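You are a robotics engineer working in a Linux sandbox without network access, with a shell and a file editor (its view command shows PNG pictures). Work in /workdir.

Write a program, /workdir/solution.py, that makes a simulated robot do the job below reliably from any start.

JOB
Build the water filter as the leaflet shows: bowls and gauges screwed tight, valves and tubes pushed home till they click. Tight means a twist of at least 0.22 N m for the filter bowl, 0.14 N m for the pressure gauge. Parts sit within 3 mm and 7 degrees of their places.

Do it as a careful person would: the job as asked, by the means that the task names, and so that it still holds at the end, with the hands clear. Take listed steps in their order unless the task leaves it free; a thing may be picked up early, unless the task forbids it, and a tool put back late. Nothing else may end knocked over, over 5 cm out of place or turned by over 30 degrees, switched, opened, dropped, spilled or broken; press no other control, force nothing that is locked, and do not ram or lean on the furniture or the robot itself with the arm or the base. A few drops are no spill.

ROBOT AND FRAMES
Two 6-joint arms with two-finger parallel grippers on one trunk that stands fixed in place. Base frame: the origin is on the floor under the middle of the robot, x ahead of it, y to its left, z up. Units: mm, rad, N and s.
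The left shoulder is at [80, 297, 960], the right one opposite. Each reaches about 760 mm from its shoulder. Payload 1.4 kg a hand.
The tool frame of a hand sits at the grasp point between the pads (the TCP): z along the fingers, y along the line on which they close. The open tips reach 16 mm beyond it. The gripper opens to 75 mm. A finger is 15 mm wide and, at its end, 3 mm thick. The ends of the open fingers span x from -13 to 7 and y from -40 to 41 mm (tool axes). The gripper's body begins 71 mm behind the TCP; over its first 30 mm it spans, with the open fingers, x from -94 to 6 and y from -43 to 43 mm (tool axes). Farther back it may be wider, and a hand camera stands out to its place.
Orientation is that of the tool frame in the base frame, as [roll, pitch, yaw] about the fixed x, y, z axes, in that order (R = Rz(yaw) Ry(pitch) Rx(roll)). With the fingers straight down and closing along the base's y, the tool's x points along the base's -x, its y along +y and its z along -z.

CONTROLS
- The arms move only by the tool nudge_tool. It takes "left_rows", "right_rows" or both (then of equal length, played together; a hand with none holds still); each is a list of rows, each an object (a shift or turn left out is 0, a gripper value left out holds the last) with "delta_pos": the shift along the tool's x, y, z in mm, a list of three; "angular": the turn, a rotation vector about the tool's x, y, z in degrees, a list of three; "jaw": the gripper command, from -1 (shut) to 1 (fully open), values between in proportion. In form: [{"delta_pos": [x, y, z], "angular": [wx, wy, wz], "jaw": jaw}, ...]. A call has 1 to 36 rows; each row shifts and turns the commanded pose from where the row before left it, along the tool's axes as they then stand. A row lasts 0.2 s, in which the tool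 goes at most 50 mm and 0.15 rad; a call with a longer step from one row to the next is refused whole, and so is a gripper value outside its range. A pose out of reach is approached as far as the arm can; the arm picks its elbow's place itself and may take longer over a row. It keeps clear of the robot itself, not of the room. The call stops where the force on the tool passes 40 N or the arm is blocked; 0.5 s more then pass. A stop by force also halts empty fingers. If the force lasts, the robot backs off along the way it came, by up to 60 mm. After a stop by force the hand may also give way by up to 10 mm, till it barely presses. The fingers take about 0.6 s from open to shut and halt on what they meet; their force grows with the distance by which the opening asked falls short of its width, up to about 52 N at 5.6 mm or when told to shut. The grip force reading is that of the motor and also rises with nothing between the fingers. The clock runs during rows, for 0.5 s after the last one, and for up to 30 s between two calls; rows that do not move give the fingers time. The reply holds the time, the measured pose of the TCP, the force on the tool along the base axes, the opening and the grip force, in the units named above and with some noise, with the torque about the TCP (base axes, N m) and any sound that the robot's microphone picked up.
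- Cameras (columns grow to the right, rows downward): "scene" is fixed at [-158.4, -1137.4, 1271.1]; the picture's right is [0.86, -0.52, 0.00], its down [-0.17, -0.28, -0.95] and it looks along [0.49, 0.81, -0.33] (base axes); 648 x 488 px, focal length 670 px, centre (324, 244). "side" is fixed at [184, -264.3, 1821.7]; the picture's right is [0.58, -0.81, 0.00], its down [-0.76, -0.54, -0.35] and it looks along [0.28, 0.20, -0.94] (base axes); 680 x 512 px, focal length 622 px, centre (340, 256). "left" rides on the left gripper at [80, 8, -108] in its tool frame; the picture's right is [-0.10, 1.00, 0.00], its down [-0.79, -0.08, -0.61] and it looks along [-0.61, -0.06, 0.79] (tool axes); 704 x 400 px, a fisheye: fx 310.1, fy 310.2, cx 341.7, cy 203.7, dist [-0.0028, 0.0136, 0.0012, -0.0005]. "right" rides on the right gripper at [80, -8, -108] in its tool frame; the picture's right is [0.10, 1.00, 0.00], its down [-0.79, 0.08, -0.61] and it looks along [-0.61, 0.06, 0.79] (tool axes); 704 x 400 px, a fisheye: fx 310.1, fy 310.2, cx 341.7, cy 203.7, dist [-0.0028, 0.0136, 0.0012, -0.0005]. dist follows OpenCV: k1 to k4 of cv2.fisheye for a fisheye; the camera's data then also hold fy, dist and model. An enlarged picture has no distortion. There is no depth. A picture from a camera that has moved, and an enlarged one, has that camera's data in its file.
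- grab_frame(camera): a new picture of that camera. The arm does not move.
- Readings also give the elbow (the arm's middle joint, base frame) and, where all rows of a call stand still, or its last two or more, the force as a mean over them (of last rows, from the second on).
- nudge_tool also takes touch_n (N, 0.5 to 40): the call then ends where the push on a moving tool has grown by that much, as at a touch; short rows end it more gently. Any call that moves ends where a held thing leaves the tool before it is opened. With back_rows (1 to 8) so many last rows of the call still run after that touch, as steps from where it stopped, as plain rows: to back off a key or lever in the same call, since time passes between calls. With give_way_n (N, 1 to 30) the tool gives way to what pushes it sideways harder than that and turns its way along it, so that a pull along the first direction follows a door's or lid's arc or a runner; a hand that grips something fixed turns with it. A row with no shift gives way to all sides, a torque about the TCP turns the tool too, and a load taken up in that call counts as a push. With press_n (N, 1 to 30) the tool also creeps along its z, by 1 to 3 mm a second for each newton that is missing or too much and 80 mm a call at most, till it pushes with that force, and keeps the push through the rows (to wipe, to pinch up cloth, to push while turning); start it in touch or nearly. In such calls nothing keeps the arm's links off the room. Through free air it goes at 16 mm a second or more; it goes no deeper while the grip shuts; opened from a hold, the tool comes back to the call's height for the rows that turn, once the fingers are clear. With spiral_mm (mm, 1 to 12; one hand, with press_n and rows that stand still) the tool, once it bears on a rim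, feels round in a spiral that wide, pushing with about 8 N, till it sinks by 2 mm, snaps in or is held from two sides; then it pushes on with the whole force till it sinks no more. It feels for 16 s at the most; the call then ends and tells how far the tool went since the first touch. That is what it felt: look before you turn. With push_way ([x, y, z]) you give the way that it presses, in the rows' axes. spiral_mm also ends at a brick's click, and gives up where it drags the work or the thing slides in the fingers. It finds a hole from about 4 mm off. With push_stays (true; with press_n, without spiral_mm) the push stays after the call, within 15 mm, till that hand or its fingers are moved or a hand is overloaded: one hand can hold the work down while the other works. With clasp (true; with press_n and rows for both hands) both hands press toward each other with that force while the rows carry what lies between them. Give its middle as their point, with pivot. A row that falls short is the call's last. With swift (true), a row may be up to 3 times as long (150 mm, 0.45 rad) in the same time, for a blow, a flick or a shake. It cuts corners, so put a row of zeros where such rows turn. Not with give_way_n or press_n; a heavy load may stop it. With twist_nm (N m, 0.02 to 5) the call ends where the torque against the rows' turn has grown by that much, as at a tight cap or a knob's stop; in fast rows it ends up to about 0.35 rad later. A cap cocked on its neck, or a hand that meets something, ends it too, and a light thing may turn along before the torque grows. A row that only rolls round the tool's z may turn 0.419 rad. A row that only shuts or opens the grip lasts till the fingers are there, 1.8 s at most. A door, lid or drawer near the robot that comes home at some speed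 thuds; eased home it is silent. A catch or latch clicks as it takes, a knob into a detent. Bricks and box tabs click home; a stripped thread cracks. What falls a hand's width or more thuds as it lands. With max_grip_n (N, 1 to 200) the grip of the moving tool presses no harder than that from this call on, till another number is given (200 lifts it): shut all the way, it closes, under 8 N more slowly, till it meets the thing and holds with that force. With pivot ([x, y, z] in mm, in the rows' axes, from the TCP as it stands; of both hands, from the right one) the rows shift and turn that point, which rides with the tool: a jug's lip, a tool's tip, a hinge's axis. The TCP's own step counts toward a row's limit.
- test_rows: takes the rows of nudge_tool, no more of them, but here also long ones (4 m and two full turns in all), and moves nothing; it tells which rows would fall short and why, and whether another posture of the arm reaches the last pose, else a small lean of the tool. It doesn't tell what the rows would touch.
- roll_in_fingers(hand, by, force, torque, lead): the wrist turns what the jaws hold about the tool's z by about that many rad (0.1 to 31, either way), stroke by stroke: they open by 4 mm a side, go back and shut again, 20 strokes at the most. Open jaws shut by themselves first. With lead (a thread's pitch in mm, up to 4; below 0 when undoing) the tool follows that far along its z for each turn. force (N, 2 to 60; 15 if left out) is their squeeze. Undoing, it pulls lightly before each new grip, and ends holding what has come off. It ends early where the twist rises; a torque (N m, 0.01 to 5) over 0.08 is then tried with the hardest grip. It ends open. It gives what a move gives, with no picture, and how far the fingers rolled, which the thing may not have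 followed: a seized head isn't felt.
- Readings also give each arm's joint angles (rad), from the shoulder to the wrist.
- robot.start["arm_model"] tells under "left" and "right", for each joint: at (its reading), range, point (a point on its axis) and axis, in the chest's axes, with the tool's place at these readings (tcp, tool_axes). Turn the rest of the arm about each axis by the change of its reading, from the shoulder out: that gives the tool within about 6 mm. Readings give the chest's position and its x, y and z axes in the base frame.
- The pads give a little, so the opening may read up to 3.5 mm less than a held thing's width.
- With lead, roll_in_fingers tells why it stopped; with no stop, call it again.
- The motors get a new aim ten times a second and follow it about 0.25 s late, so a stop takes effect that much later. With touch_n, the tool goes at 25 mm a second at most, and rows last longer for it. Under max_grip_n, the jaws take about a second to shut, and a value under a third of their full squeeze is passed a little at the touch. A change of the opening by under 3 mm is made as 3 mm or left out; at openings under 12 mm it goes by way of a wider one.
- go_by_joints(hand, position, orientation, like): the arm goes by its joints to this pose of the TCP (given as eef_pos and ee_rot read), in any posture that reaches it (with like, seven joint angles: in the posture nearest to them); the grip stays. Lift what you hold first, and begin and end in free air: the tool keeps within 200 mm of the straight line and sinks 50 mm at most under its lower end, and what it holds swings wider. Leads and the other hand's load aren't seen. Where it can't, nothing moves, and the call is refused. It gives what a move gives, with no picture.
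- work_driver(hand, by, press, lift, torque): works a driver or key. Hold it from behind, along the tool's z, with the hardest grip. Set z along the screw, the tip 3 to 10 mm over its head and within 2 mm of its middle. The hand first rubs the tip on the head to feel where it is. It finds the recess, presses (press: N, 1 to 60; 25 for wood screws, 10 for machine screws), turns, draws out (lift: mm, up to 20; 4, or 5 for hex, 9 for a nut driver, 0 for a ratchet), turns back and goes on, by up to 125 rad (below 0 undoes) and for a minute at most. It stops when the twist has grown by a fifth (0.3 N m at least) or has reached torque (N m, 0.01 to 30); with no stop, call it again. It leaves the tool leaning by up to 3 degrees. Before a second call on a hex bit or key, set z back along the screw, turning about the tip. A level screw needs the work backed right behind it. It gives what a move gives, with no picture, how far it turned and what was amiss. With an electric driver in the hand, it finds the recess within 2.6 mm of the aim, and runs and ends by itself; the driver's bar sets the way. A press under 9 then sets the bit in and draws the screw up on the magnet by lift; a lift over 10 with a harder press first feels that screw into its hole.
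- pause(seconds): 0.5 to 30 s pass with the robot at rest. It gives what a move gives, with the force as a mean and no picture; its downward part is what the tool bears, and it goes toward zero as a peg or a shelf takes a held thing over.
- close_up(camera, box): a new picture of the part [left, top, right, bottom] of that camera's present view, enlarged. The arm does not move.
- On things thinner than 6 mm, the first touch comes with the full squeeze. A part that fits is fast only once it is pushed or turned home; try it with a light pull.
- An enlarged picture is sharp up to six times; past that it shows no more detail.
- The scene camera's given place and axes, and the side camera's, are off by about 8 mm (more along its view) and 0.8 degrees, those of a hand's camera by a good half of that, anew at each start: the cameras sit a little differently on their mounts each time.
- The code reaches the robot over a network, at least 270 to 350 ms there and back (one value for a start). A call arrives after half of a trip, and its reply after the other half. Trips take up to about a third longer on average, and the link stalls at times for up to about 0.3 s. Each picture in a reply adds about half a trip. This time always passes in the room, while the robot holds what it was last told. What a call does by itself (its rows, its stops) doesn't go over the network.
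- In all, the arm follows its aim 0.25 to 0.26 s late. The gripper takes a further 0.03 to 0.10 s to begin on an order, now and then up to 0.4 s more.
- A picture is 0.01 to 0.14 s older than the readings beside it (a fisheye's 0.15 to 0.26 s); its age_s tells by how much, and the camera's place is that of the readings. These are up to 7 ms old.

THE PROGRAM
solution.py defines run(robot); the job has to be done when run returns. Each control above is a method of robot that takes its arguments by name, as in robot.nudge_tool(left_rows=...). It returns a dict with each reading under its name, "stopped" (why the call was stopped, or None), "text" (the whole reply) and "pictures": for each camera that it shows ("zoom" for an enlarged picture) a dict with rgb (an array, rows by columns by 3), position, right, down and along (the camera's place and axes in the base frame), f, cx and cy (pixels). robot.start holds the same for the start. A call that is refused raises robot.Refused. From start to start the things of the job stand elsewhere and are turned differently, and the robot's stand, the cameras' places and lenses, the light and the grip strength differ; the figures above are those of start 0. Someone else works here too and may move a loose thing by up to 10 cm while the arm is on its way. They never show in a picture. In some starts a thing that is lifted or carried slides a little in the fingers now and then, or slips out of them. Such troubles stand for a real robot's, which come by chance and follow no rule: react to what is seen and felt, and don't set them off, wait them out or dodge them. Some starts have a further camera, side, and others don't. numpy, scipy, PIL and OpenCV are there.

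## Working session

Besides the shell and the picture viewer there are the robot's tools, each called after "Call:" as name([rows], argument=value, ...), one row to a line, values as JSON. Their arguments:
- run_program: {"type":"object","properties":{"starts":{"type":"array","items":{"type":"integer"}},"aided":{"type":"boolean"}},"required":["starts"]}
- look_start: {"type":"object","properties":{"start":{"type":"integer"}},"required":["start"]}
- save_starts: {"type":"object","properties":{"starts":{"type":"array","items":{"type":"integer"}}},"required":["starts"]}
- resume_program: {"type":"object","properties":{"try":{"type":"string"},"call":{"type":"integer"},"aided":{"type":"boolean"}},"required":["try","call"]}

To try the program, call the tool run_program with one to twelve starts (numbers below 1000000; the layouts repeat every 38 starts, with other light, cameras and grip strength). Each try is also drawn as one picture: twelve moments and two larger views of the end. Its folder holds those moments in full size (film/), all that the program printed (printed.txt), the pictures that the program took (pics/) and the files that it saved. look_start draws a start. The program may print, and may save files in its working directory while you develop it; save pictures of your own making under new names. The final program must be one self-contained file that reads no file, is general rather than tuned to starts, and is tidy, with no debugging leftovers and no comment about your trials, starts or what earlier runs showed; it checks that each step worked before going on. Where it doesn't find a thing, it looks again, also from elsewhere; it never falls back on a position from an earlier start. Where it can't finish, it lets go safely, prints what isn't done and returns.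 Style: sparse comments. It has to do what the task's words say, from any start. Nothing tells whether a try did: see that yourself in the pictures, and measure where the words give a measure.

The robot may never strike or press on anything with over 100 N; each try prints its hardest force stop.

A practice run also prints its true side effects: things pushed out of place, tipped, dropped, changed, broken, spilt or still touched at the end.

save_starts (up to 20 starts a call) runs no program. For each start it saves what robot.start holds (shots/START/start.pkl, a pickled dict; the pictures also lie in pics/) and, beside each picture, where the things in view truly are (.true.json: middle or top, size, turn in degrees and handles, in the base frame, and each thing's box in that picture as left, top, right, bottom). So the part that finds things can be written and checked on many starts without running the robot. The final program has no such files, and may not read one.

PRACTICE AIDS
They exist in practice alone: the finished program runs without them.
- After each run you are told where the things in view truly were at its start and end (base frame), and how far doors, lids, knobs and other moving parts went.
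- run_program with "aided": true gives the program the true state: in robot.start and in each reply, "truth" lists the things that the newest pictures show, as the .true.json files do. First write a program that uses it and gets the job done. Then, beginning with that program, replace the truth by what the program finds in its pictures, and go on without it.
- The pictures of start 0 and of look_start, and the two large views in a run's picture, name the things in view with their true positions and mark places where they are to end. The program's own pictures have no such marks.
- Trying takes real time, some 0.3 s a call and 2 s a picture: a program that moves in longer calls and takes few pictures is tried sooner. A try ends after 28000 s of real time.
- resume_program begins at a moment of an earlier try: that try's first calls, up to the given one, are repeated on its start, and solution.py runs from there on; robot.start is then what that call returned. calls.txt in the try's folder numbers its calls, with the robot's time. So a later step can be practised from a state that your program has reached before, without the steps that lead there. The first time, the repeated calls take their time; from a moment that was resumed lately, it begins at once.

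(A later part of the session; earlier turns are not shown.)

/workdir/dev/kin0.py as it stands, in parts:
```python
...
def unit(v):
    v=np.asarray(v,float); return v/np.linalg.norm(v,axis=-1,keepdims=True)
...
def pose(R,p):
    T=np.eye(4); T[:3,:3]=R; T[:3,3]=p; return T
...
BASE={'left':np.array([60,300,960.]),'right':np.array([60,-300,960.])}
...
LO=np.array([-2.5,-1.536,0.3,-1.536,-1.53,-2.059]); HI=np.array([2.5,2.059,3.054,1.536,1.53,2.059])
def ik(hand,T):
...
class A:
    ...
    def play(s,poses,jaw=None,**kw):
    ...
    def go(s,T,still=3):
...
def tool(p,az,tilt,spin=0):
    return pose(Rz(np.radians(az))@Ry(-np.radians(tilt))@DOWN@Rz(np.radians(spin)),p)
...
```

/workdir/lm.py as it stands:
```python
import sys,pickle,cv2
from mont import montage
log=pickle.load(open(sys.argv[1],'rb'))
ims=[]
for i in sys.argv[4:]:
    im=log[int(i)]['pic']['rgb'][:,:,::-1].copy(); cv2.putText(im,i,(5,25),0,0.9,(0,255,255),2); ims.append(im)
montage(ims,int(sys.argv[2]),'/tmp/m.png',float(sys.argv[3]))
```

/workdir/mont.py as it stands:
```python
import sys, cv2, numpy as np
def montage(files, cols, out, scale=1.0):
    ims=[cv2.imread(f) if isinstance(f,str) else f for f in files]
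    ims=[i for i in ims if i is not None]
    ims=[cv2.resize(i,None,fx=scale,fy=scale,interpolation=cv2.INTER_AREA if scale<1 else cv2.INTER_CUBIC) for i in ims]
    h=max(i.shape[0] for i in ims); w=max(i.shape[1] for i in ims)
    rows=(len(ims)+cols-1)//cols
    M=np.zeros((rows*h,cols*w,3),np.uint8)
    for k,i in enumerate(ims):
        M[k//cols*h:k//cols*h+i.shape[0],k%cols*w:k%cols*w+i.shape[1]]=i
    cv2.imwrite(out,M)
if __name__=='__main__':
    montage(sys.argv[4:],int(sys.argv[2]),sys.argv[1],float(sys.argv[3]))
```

View /tmp/m.png

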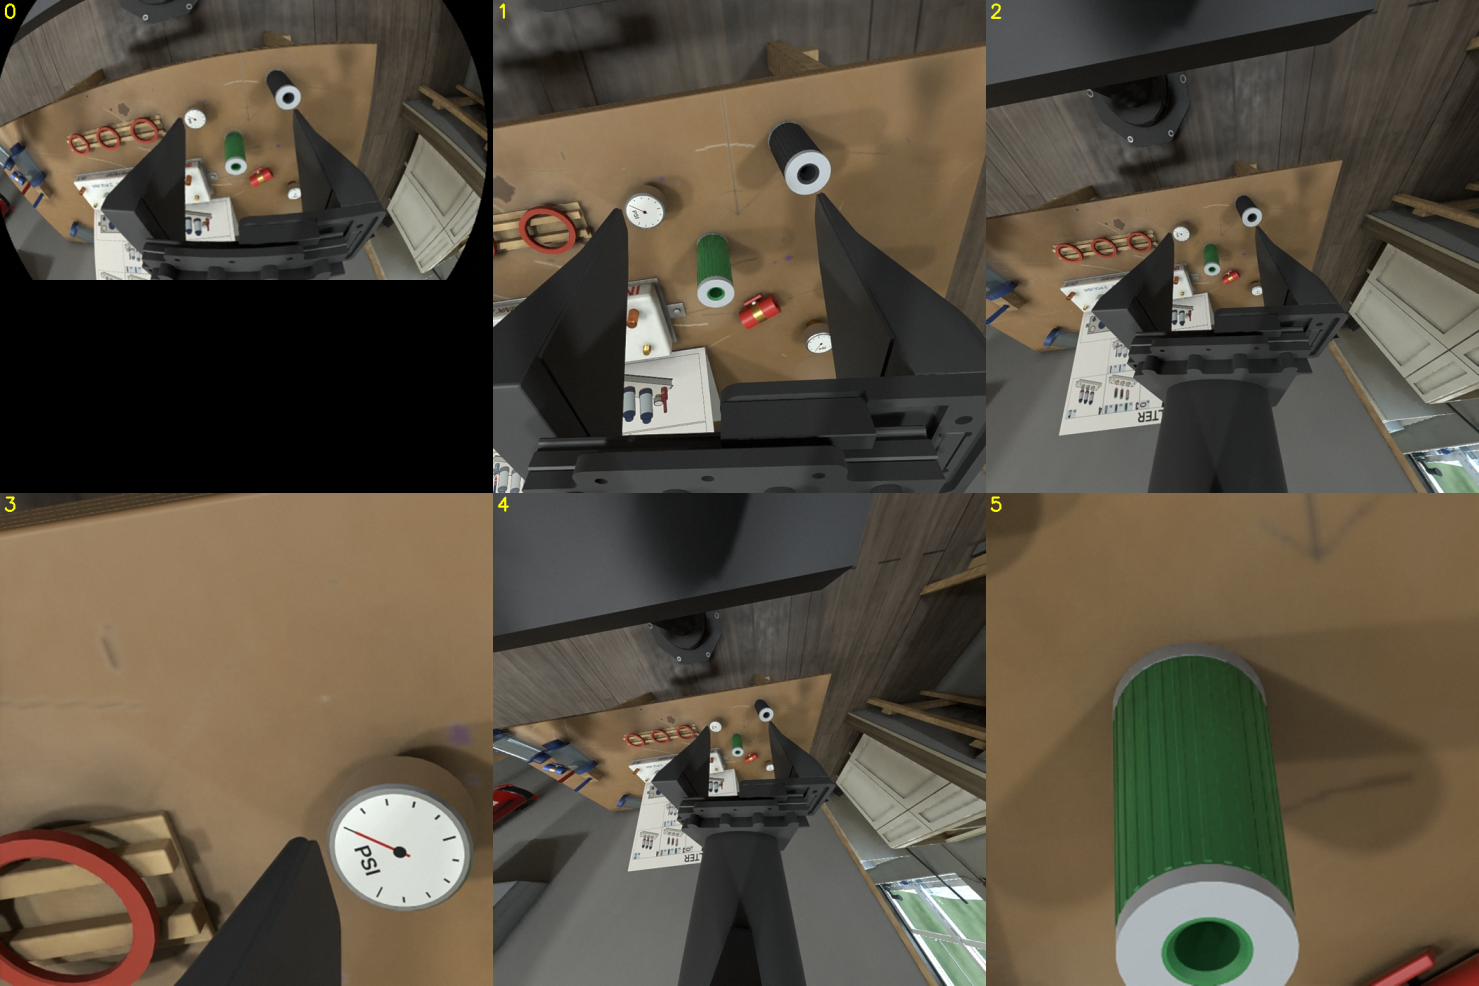

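```bash
cd /workdir; python3 lm.py runs/004_start0/log.pkl 3 0.75 6 7 9 11 12 13
```

```text
(no output)
```

View /tmp/m.png

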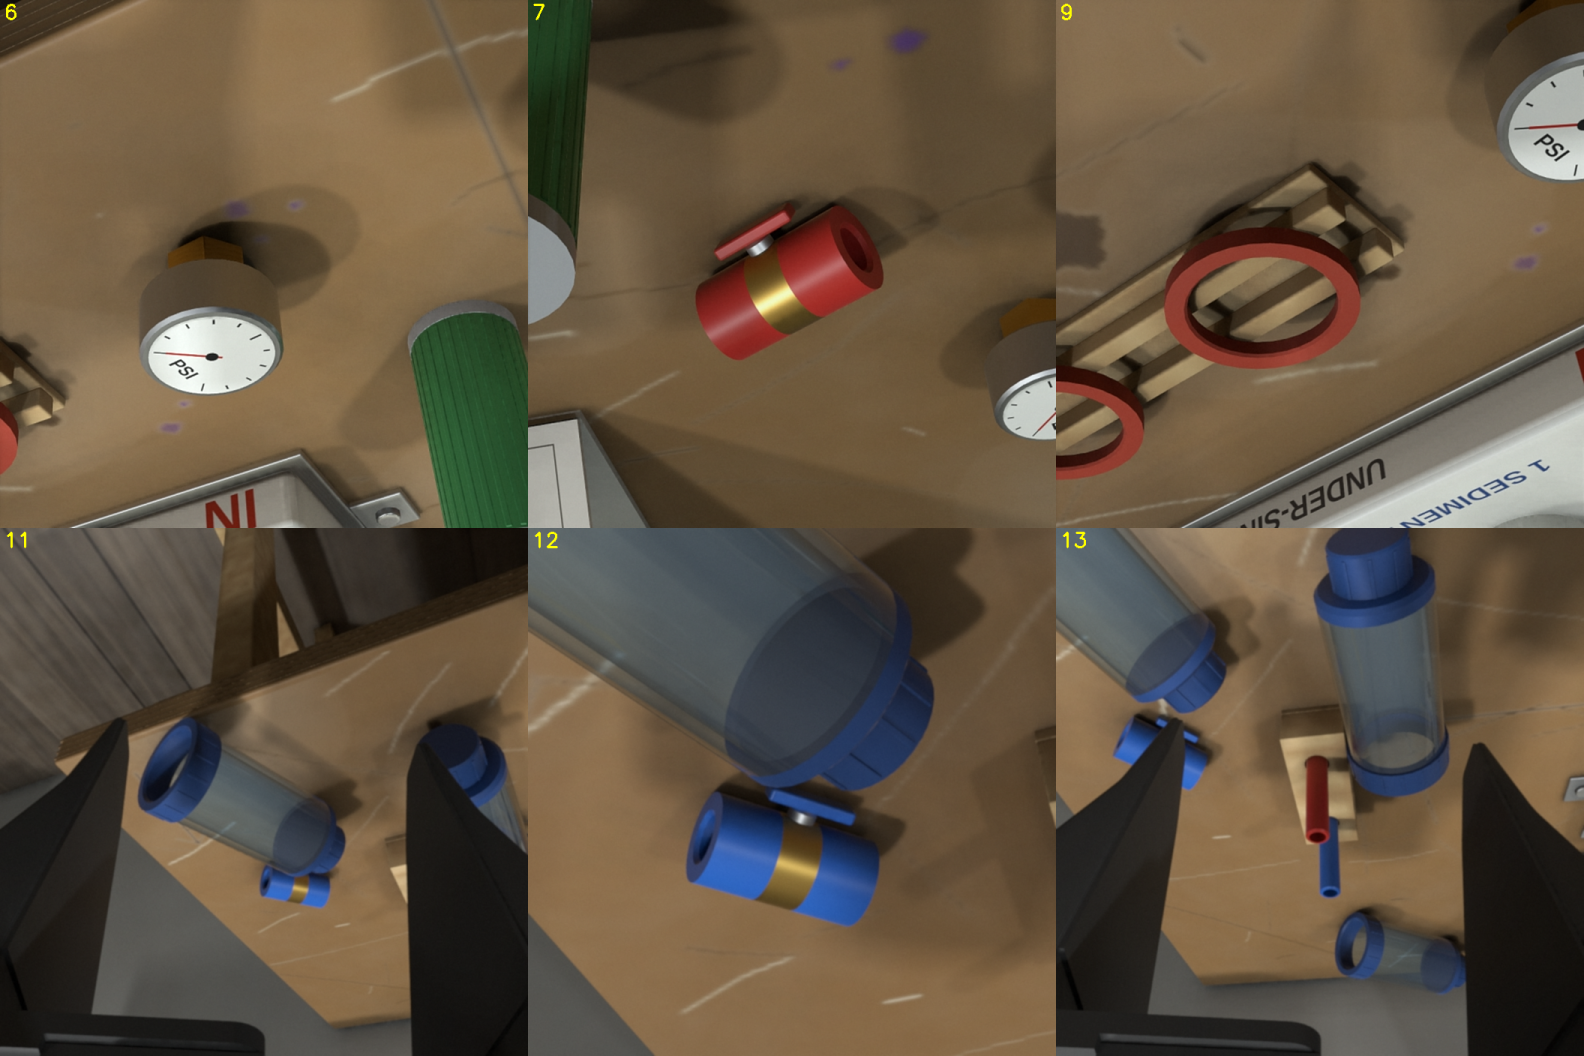

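```bash
cd /workdir; cat > solution.py <<'EOF'
import sys, time, pickle
sys.path.insert(0,'/workdir/dev')
from kin0 import *
CAM={'left':np.array([80,8,-108.]),'right':np.array([80,-8,-108.])}
def run(robot):
    log=[]
    rng=np.random.default_rng(1)
    arms={h:A(robot,h) for h in ('left','right')}
    home={h:arms[h].T for h in arms}
    g=np.mean([t['centre'] for t in robot.start['truth'] if 'gasket' in t['name']],axis=0)
    M=g+[145,0,20]
    def snap(a,box=None,cam=None,tag=''):
        cam=cam or a.hand
        r=robot.grab_frame(camera=cam) if box is None else robot.close_up(camera=cam,box=box)
        p=list(r['pictures'].values())[0]
        log.append(dict(hand=a.hand,cam=cam,box=box,tag=tag,pic=p,r={k:v for k,v in a.r.items() if k!='pictures'},cmd=a.cmd,truth=r.get('truth'),M=M))
        print(len(log)-1,tag,cam,box)
    def view(a,target,az,tilt,spin,d):
        T=tool([0,0,0],az,tilt,spin); c=T[:3,:3]@CAM[a.hand]
        T[:3,3]=np.array(target)-T[:3,:3]@unit([-0.25,0,1])*d-c
        return T
    def fixed(a,cam,p,rad,tag):
        c=robot.start['pictures'][cam]; v=np.array(p)-c['position']; z=v@c['along']
        u,w=c['cx']+c['f']*(v@c['right'])/z,c['cy']+c['f']*(v@c['down'])/z; k=c['f']*rad/z
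        try: snap(a,[int(u-k),int(w-k),int(u+k),int(w+k)],cam,tag)
        except robot.Refused as e: print(e)
    L,R=arms['left'],arms['right']
    L.go(tool([250,450,1000],38,15)); R.go(tool([250,-450,1000],-38,15))
    for a in (L,R):
        n=0
        while n<30:
            tg=M+[0,rng.uniform(-80,80),0]
            az=np.degrees(np.arctan2(tg[1]-BASE[a.hand][1],tg[0]-60))
            T=view(a,tg,az+rng.uniform(-50,50),rng.uniform(5,65),rng.uniform(-100,100),rng.uniform(270,400))
            q=ik(a.hand,T)
            if q is None or T[2,3]<890 or T[0,3]>M[0]+20 or np.any(q<LO+0.1) or np.any(q>HI-0.1): continue
            a.go(T); snap(a,[182,0,502,240],tag='man'); n+=1
        if a is L:
            for tg in ([M[0]+125,M[1]+130,795],[M[0]+170,M[1]+50,870]):
                a.go(view(a,tg,-15,55,0,330)); snap(a,[282,20,402,140],tag='leaf')
        a.go(tool([250,450*np.sign(BASE[a.hand][1]),1000],38*np.sign(BASE[a.hand][1]),15))
    for az,sp in ((-31,0),(-31,90),(-31,-90)):
        R.go(tool([300,-400,950],az,0,sp)); fixed(R,'scene',R.T[:3,3]+[0,0,110],170,'grip')
    R.play([R.cmd]*4,jaw=-1); fixed(R,'scene',R.T[:3,3]+[0,0,110],170,'grip'); snap(R,[242,104,442,304],tag='shut')
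    R.play([R.cmd]*4,jaw=0); snap(R,[242,104,442,304],tag='half')
    R.go(tool([300,-400,950],-31,0,0)); fixed(R,'scene',R.T[:3,3]+[20,0,40],80,'grip')
    pickle.dump(log,open('log.pkl','wb'))
EOF
```

```text
(no output)
```

Call:
run_program(starts=[0], aided=true)

```text
start 0: the program ran to its end; ended at 368 s after 144 calls; force stops 0; side effects: none; picture: runs/005_start0/film.png
truly, at the start (base frame, mm): bowl gasket middle [415.0, 73.0, 755.0], turned -90.0 degrees; sediment cartridge middle [530.0, 405.0, 782.0], turned 81.0 degrees; bowl gasket middle [415.0, -15.0, 755.0], turned -90.0 degrees; carbon cartridge middle [364.0, 328.0, 782.0], turned 160.0 degrees; bowl gasket middle [415.0, -103.0, 755.0], turned -90.0 degrees; polishing cartridge middle [474.0, 238.0, 782.0], turned -152.0 degrees; filter bowl middle [761.0, -331.0, 767.0], turned 51.0 degrees; filter bowl middle [372.0, -457.0, 767.0], turned 25.0 degrees; filter bowl middle [429.0, -338.0, 767.0], turned -175.0 degrees; pressure gauge middle [401.0, 182.0, 757.0], turned 7.0 degrees; inlet valve middle [576.0, 281.0, 751.0], turned -152.0 degrees; inlet tube middle [492.0, -380.0, 781.0], turned -90.0 degrees; pressure gauge middle [632.0, 356.0, 757.0], turned 103.0 degrees; outlet valve middle [481.0, -471.0, 751.0], turned 135.0 degrees; outlet tube middle [548.0, -380.0, 781.0], turned -90.0 degrees
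truly, at the end (base frame, mm): bowl gasket middle [415.0, 73.0, 755.0], turned -90.0 degrees; sediment cartridge middle [530.0, 405.0, 782.0], turned 81.0 degrees; bowl gasket middle [415.0, -15.0, 755.0], turned -90.0 degrees; carbon cartridge middle [364.0, 328.0, 782.0], turned 160.0 degrees; bowl gasket middle [415.0, -103.0, 755.0], turned -90.0 degrees; polishing cartridge middle [474.0, 238.0, 782.0], turned -152.0 degrees; filter bowl middle [761.0, -331.0, 767.0], turned 51.0 degrees; filter bowl middle [372.0, -457.0, 767.0], turned 25.0 degrees; filter bowl middle [429.0, -338.0, 767.0], turned -175.0 degrees; pressure gauge middle [401.0, 182.0, 757.0], turned 7.0 degrees; inlet valve middle [576.0, 281.0, 751.0], turned -152.0 degrees; inlet tube middle [492.0, -380.0, 781.0], turned -90.0 degrees; pressure gauge middle [632.0, 356.0, 757.0], turned 103.0 degrees; outlet valve middle [481.0, -471.0, 751.0], turned 135.0 degrees; outlet tube middle [548.0, -380.0, 781.0], turned -90.0 degrees
0 man left [182, 0, 502, 240]
1 man left [182, 0, 502, 240]
2 man left [182, 0, 502, 240]
3 man left [182, 0, 502, 240]
4 man left [182, 0, 502, 240]
5 man left [182, 0, 502, 240]
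6 man left [182, 0, 502, 240]
7 man left [182, 0, 502, 240]
8 man left [182, 0, 502, 240]
9 man left [182, 0, 502, 240]
10 man left [182, 0, 502, 240]
11 man left [182, 0, 502, 240]
12 man left [182, 0, 502, 240]
13 man left [182, 0, 502, 240]
14 man left [182, 0, 502, 240]
15 man left [182, 0, 502, 240]
16 man left [182, 0, 502, 240]
17 man left [182, 0, 502, 240]
18 man left [182, 0, 502, 240]
19 man left [182, 0, 502, 240]
20 man left [182, 0, 502, 240]
21 man left [182, 0, 502, 240]
22 man left [182, 0, 502, 240]
23 man left [182, 0, 502, 240]
24 man left [182, 0, 502, 240]
25 man left [182, 0, 502, 240]
26 man left [182, 0, 502, 240]
27 man left [182, 0, 502, 240]
28 man left [182, 0, 502, 240]
29 man left [182, 0, 502, 240]
30 leaf left [282, 20, 402, 140]
31 leaf left [282, 20, 402, 140]
32 man right [182, 0, 502, 240]
33 man right [182, 0, 502, 240]
34 man right [182, 0, 502, 240]
35 man right [182, 0, 502, 240]
36 man right [182, 0, 502, 240]
37 man right [182, 0, 502, 240]
38 man right [182, 0, 502, 240]
39 man right [182, 0, 502, 240]
40 man right [182, 0, 502, 240]
41 man right [182, 0, 502, 240]
42 man right [182, 0, 502, 240]
43 man right [182, 0, 502, 240]
44 man right [182, 0, 502, 240]
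45 man right [182, 0, 502, 240]
46 man right [182, 0, 502, 240]
47 man right [182, 0, 502, 240]
48 man right [182, 0, 502, 240]
49 man right [182, 0, 502, 240]
50 man right [182, 0, 502, 240]
51 man right [182, 0, 502, 240]
52 man right [182, 0, 502, 240]
53 man right [182, 0, 502, 240]
54 man right [182, 0, 502, 240]
55 man right [182, 0, 502, 240]
56 man right [182, 0, 502, 240]
57 man right [182, 0, 502, 240]
58 man right [182, 0, 502, 240]
59 man right [182, 0, 502, 240]
60 man right [182, 0, 502, 240]
61 man right [182, 0, 502, 240]
62 grip scene [205, 54, 461, 310]
63 grip scene [205, 53, 461, 309]
64 grip scene [205, 53, 461, 309]
65 grip scene [205, 53, 461, 309]
66 shut right [242, 104, 442, 304]
67 half right [242, 104, 442, 304]
68 grip scene [288, 171, 404, 287]
```

```bash
cd /workdir; python3 lm.py runs/005_start0/log.pkl 3 0.75 62 63 64 65 66 68; cp /tmp/m.png /tmp/m1.png; python3 lm.py runs/005_start0/log.pkl 3 0.75 30 31 0 5 40 50
```

```text
(no output)
```

View /tmp/m1.png

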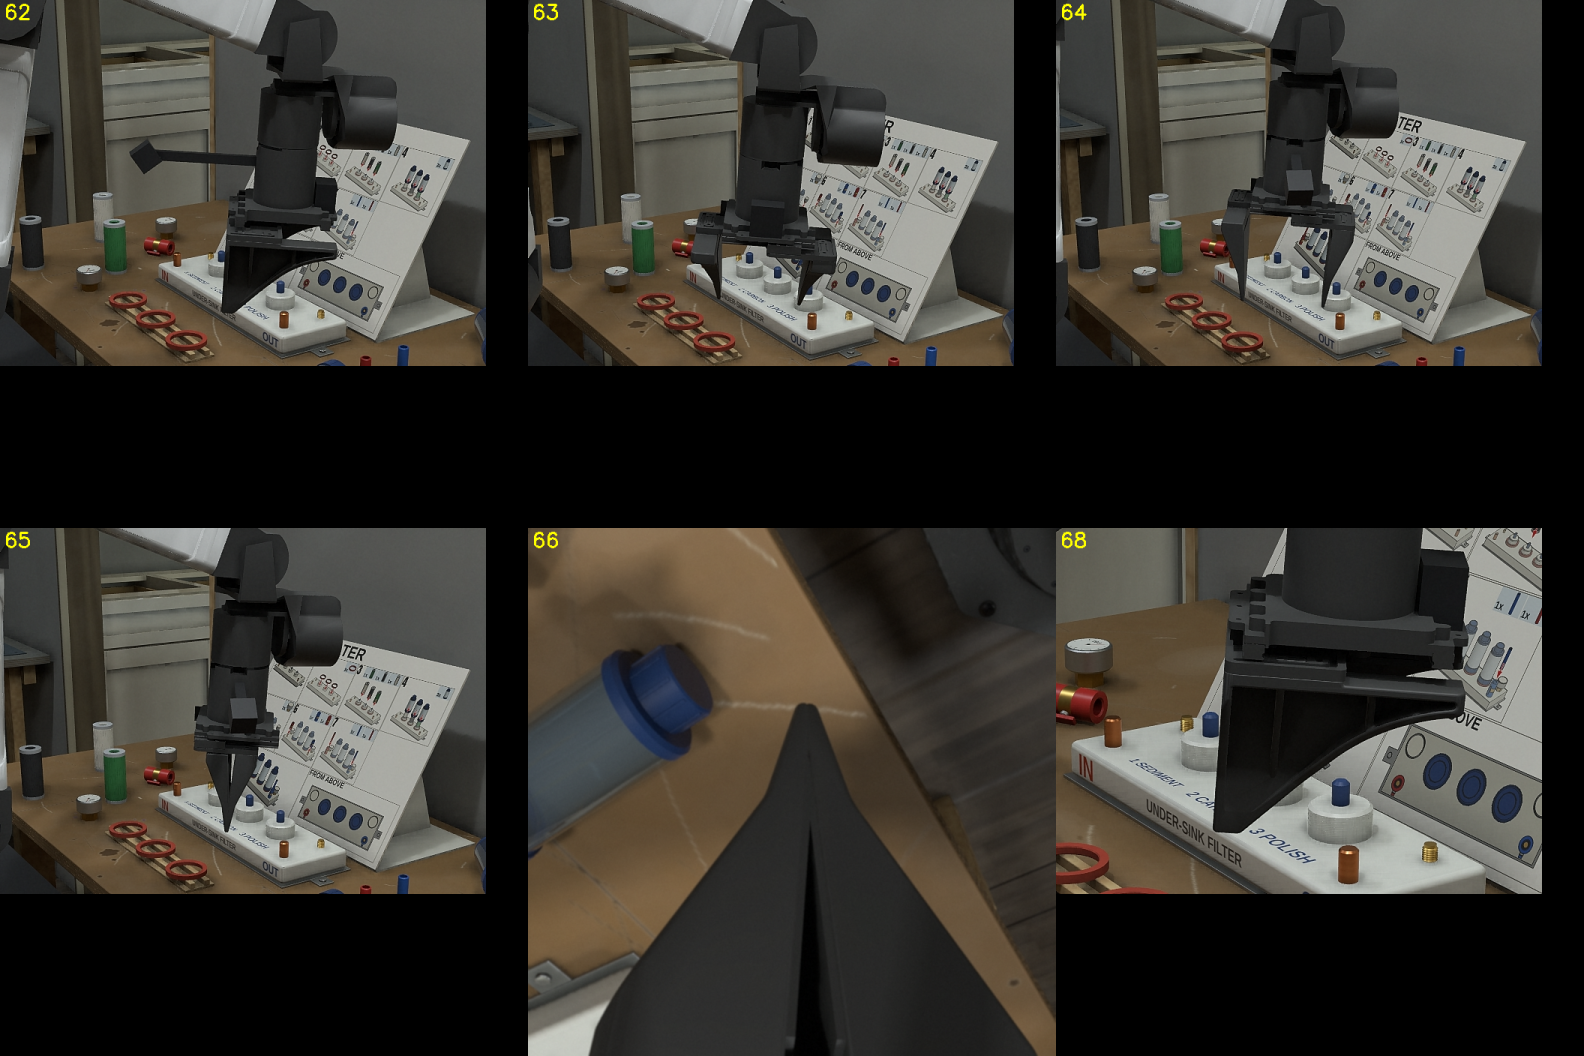

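View /tmp/m.png

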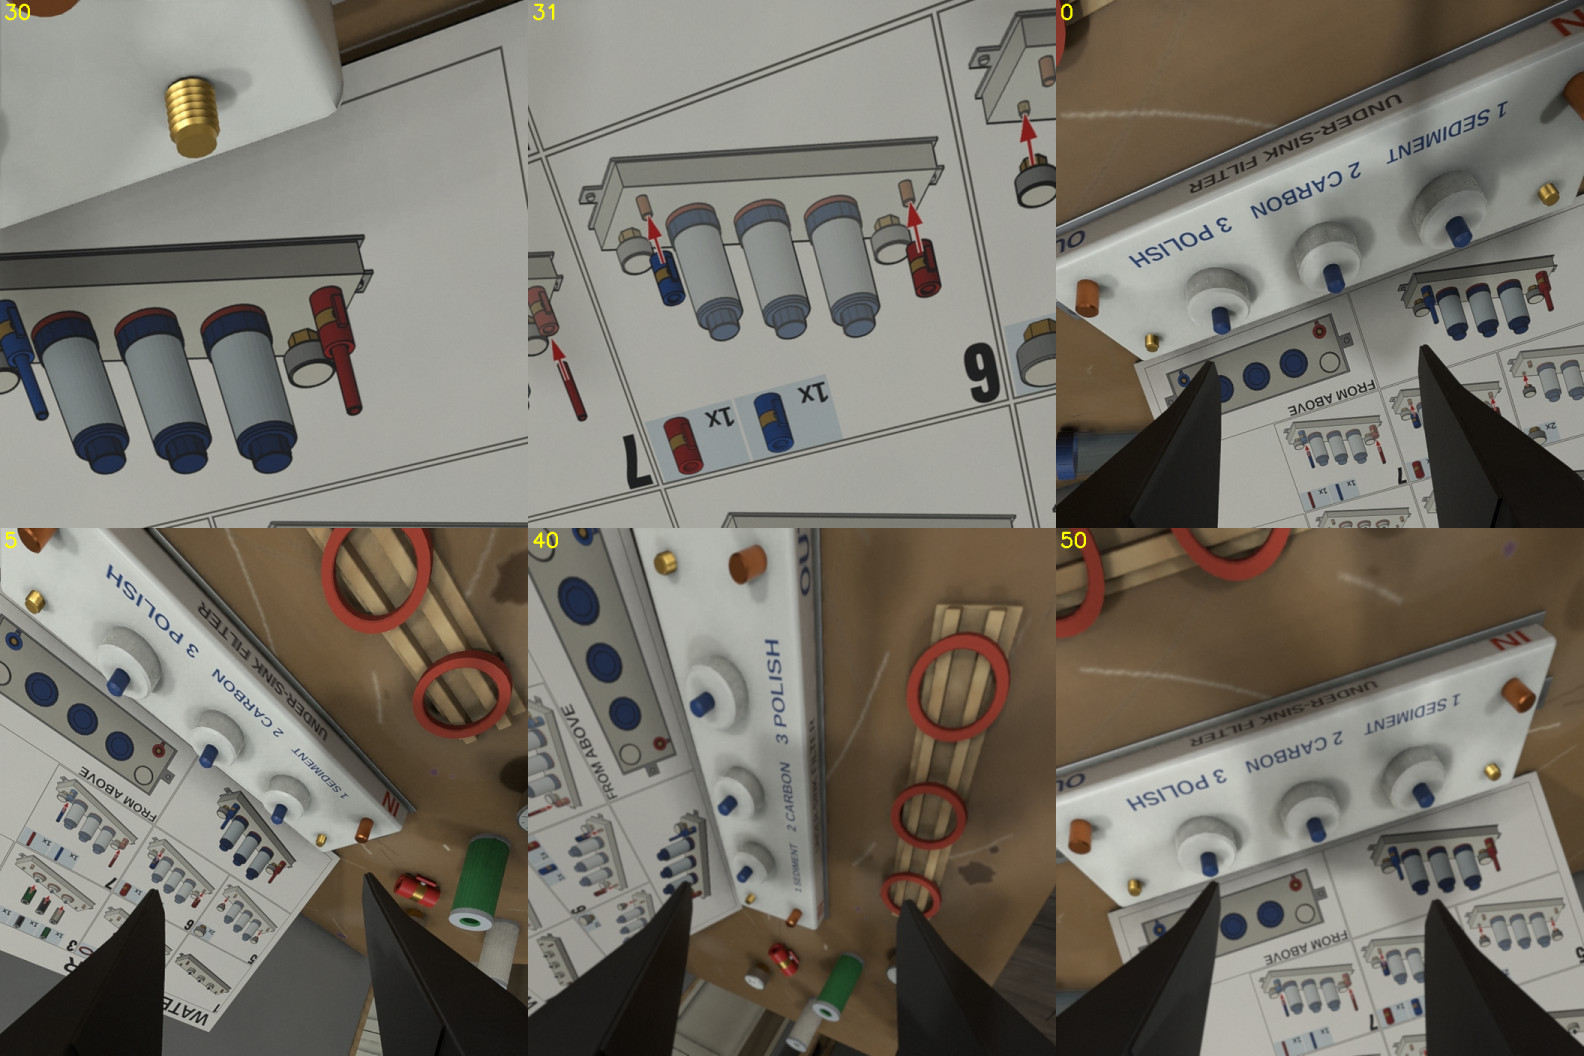

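```bash
cd /workdir/dev; cat > ba0.py <<'EOF'
import sys, cv2, json
from kin0 import *
from scipy.optimize import least_squares
sys.path.insert(0,'..')
from mont import montage
def camT(p): return pose(Rot.from_matrix(np.array([p['right'],p['down'],p['along']]).T).as_matrix(),p['position'])
def ray(p,u,v): 
    T=camT(p); return T[:3,3],unit(T[:3,:3]@[(u-p['cx'])/p['f'],(v-p['cy'])/p['f'],1])
def tri(*rs):
    A=sum(np.eye(3)-np.outer(d,d) for o,d in rs); b=sum((np.eye(3)-np.outer(d,d))@o for o,d in rs); return np.linalg.solve(A,b)
log=pickle.load(open('../runs/005_start0/log.pkl','rb'))
s=json.load(open('../runs/002_start0/pics/007_zoom.json'))
for n,uv,z in (('n1',(226,120),800),('n2',(334,189),800),('n3',(446,260),800),('c1',(98,122),790),('c2',(503,385),790),('b1',(160,57),783),('b2',(557,310),783),('g1',(65,340),758),('g2',(182,419),758),('k1',(152,17),770),('k2',(614,308),770),('k3',(520,452),770),('k4',(49,143),770),('p',(518,471),741),('p',(43,160),741),('leaf',(672,315),741)):
    o,d=ray(s,*uv); print(n,(o+d*(z-o[2])/d[2]).round(1))
def feat(rgb):
    l=np.log(rgb.astype(np.float32)+8); return np.dstack([l[...,0]-l[...,1],l[...,2]-l[...,1],l.mean(-1)])
ims=[]
for i in (5,50):
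    rgb=log[i]['pic']['rgb']; F=feat(rgb)
    ims+=[rgb[:,:,::-1]]+[cv2.applyColorMap(np.clip(F[...,k]*128+128,0,255).astype(np.uint8),cv2.COLORMAP_TURBO) for k in (0,1)]
montage(ims,3,'/tmp/m.png',0.6)
rgb=log[5]['pic']['rgb'];F=feat(cv2.blur(rgb,(3,3)))
for n,(u,v) in dict(white=(200,240),nozzle=(157,205),copper=(48,12),brass=(46,98),gasket=(500,130),table=(450,230),green=(640,460),cap=(608,515),valve=(540,478),finger=(150,650),leaf=(100,450),wood=(545,150)).items(): print(n,rgb[v,u],F[v,u].round(2))
EOF
python3 ba0.py
```

```text
n1 [567.3  70.9 800. ]
n2 [567.8  -8.8 800. ]
n3 [568.7 -88.8 800. ]
c1 [524.6 137.1 790. ]
c2 [ 526.8 -157.8  790. ]
b1 [584.9 135.9 783. ]
b2 [ 586.7 -157.4  783. ]
g1 [408.   76.5 758. ]
g2 [409.1 -10.9 758. ]
k1 [609.9 162.3 770. ]
k2 [ 612.7 -183.2  770. ]
k3 [ 504.8 -186.5  770. ]
k4 [502.1 160.8 770. ]
p [ 503.1 -189.8  741. ]
p [499.3 168.3 741. ]
leaf [ 641.3 -212.6  741. ]
white [189 193 185] [-0.03 -0.05  5.28]
nozzle [40 51 78] [-0.23  0.37  4.12]
copper [121  71  36] [ 0.5  -0.54  4.36]
brass [221 196 112] [ 0.11 -0.5   5.2 ]
gasket [152  62  48] [ 0.82 -0.21  4.45]
table [76 60 41] [ 0.21 -0.35  4.17]
green [31 68 37] [-0.68 -0.53  3.91]
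cap [159 167 169] [-0.04  0.01  5.14]
valve [145  45  43] [ 1.05 -0.06  4.3 ]
finger [18 15 12] [ 0.08 -0.18  3.14]
leaf [175 176 169] [-0.01 -0.04  5.19]
wood [112  94  67] [ 0.16 -0.31  4.57]
```

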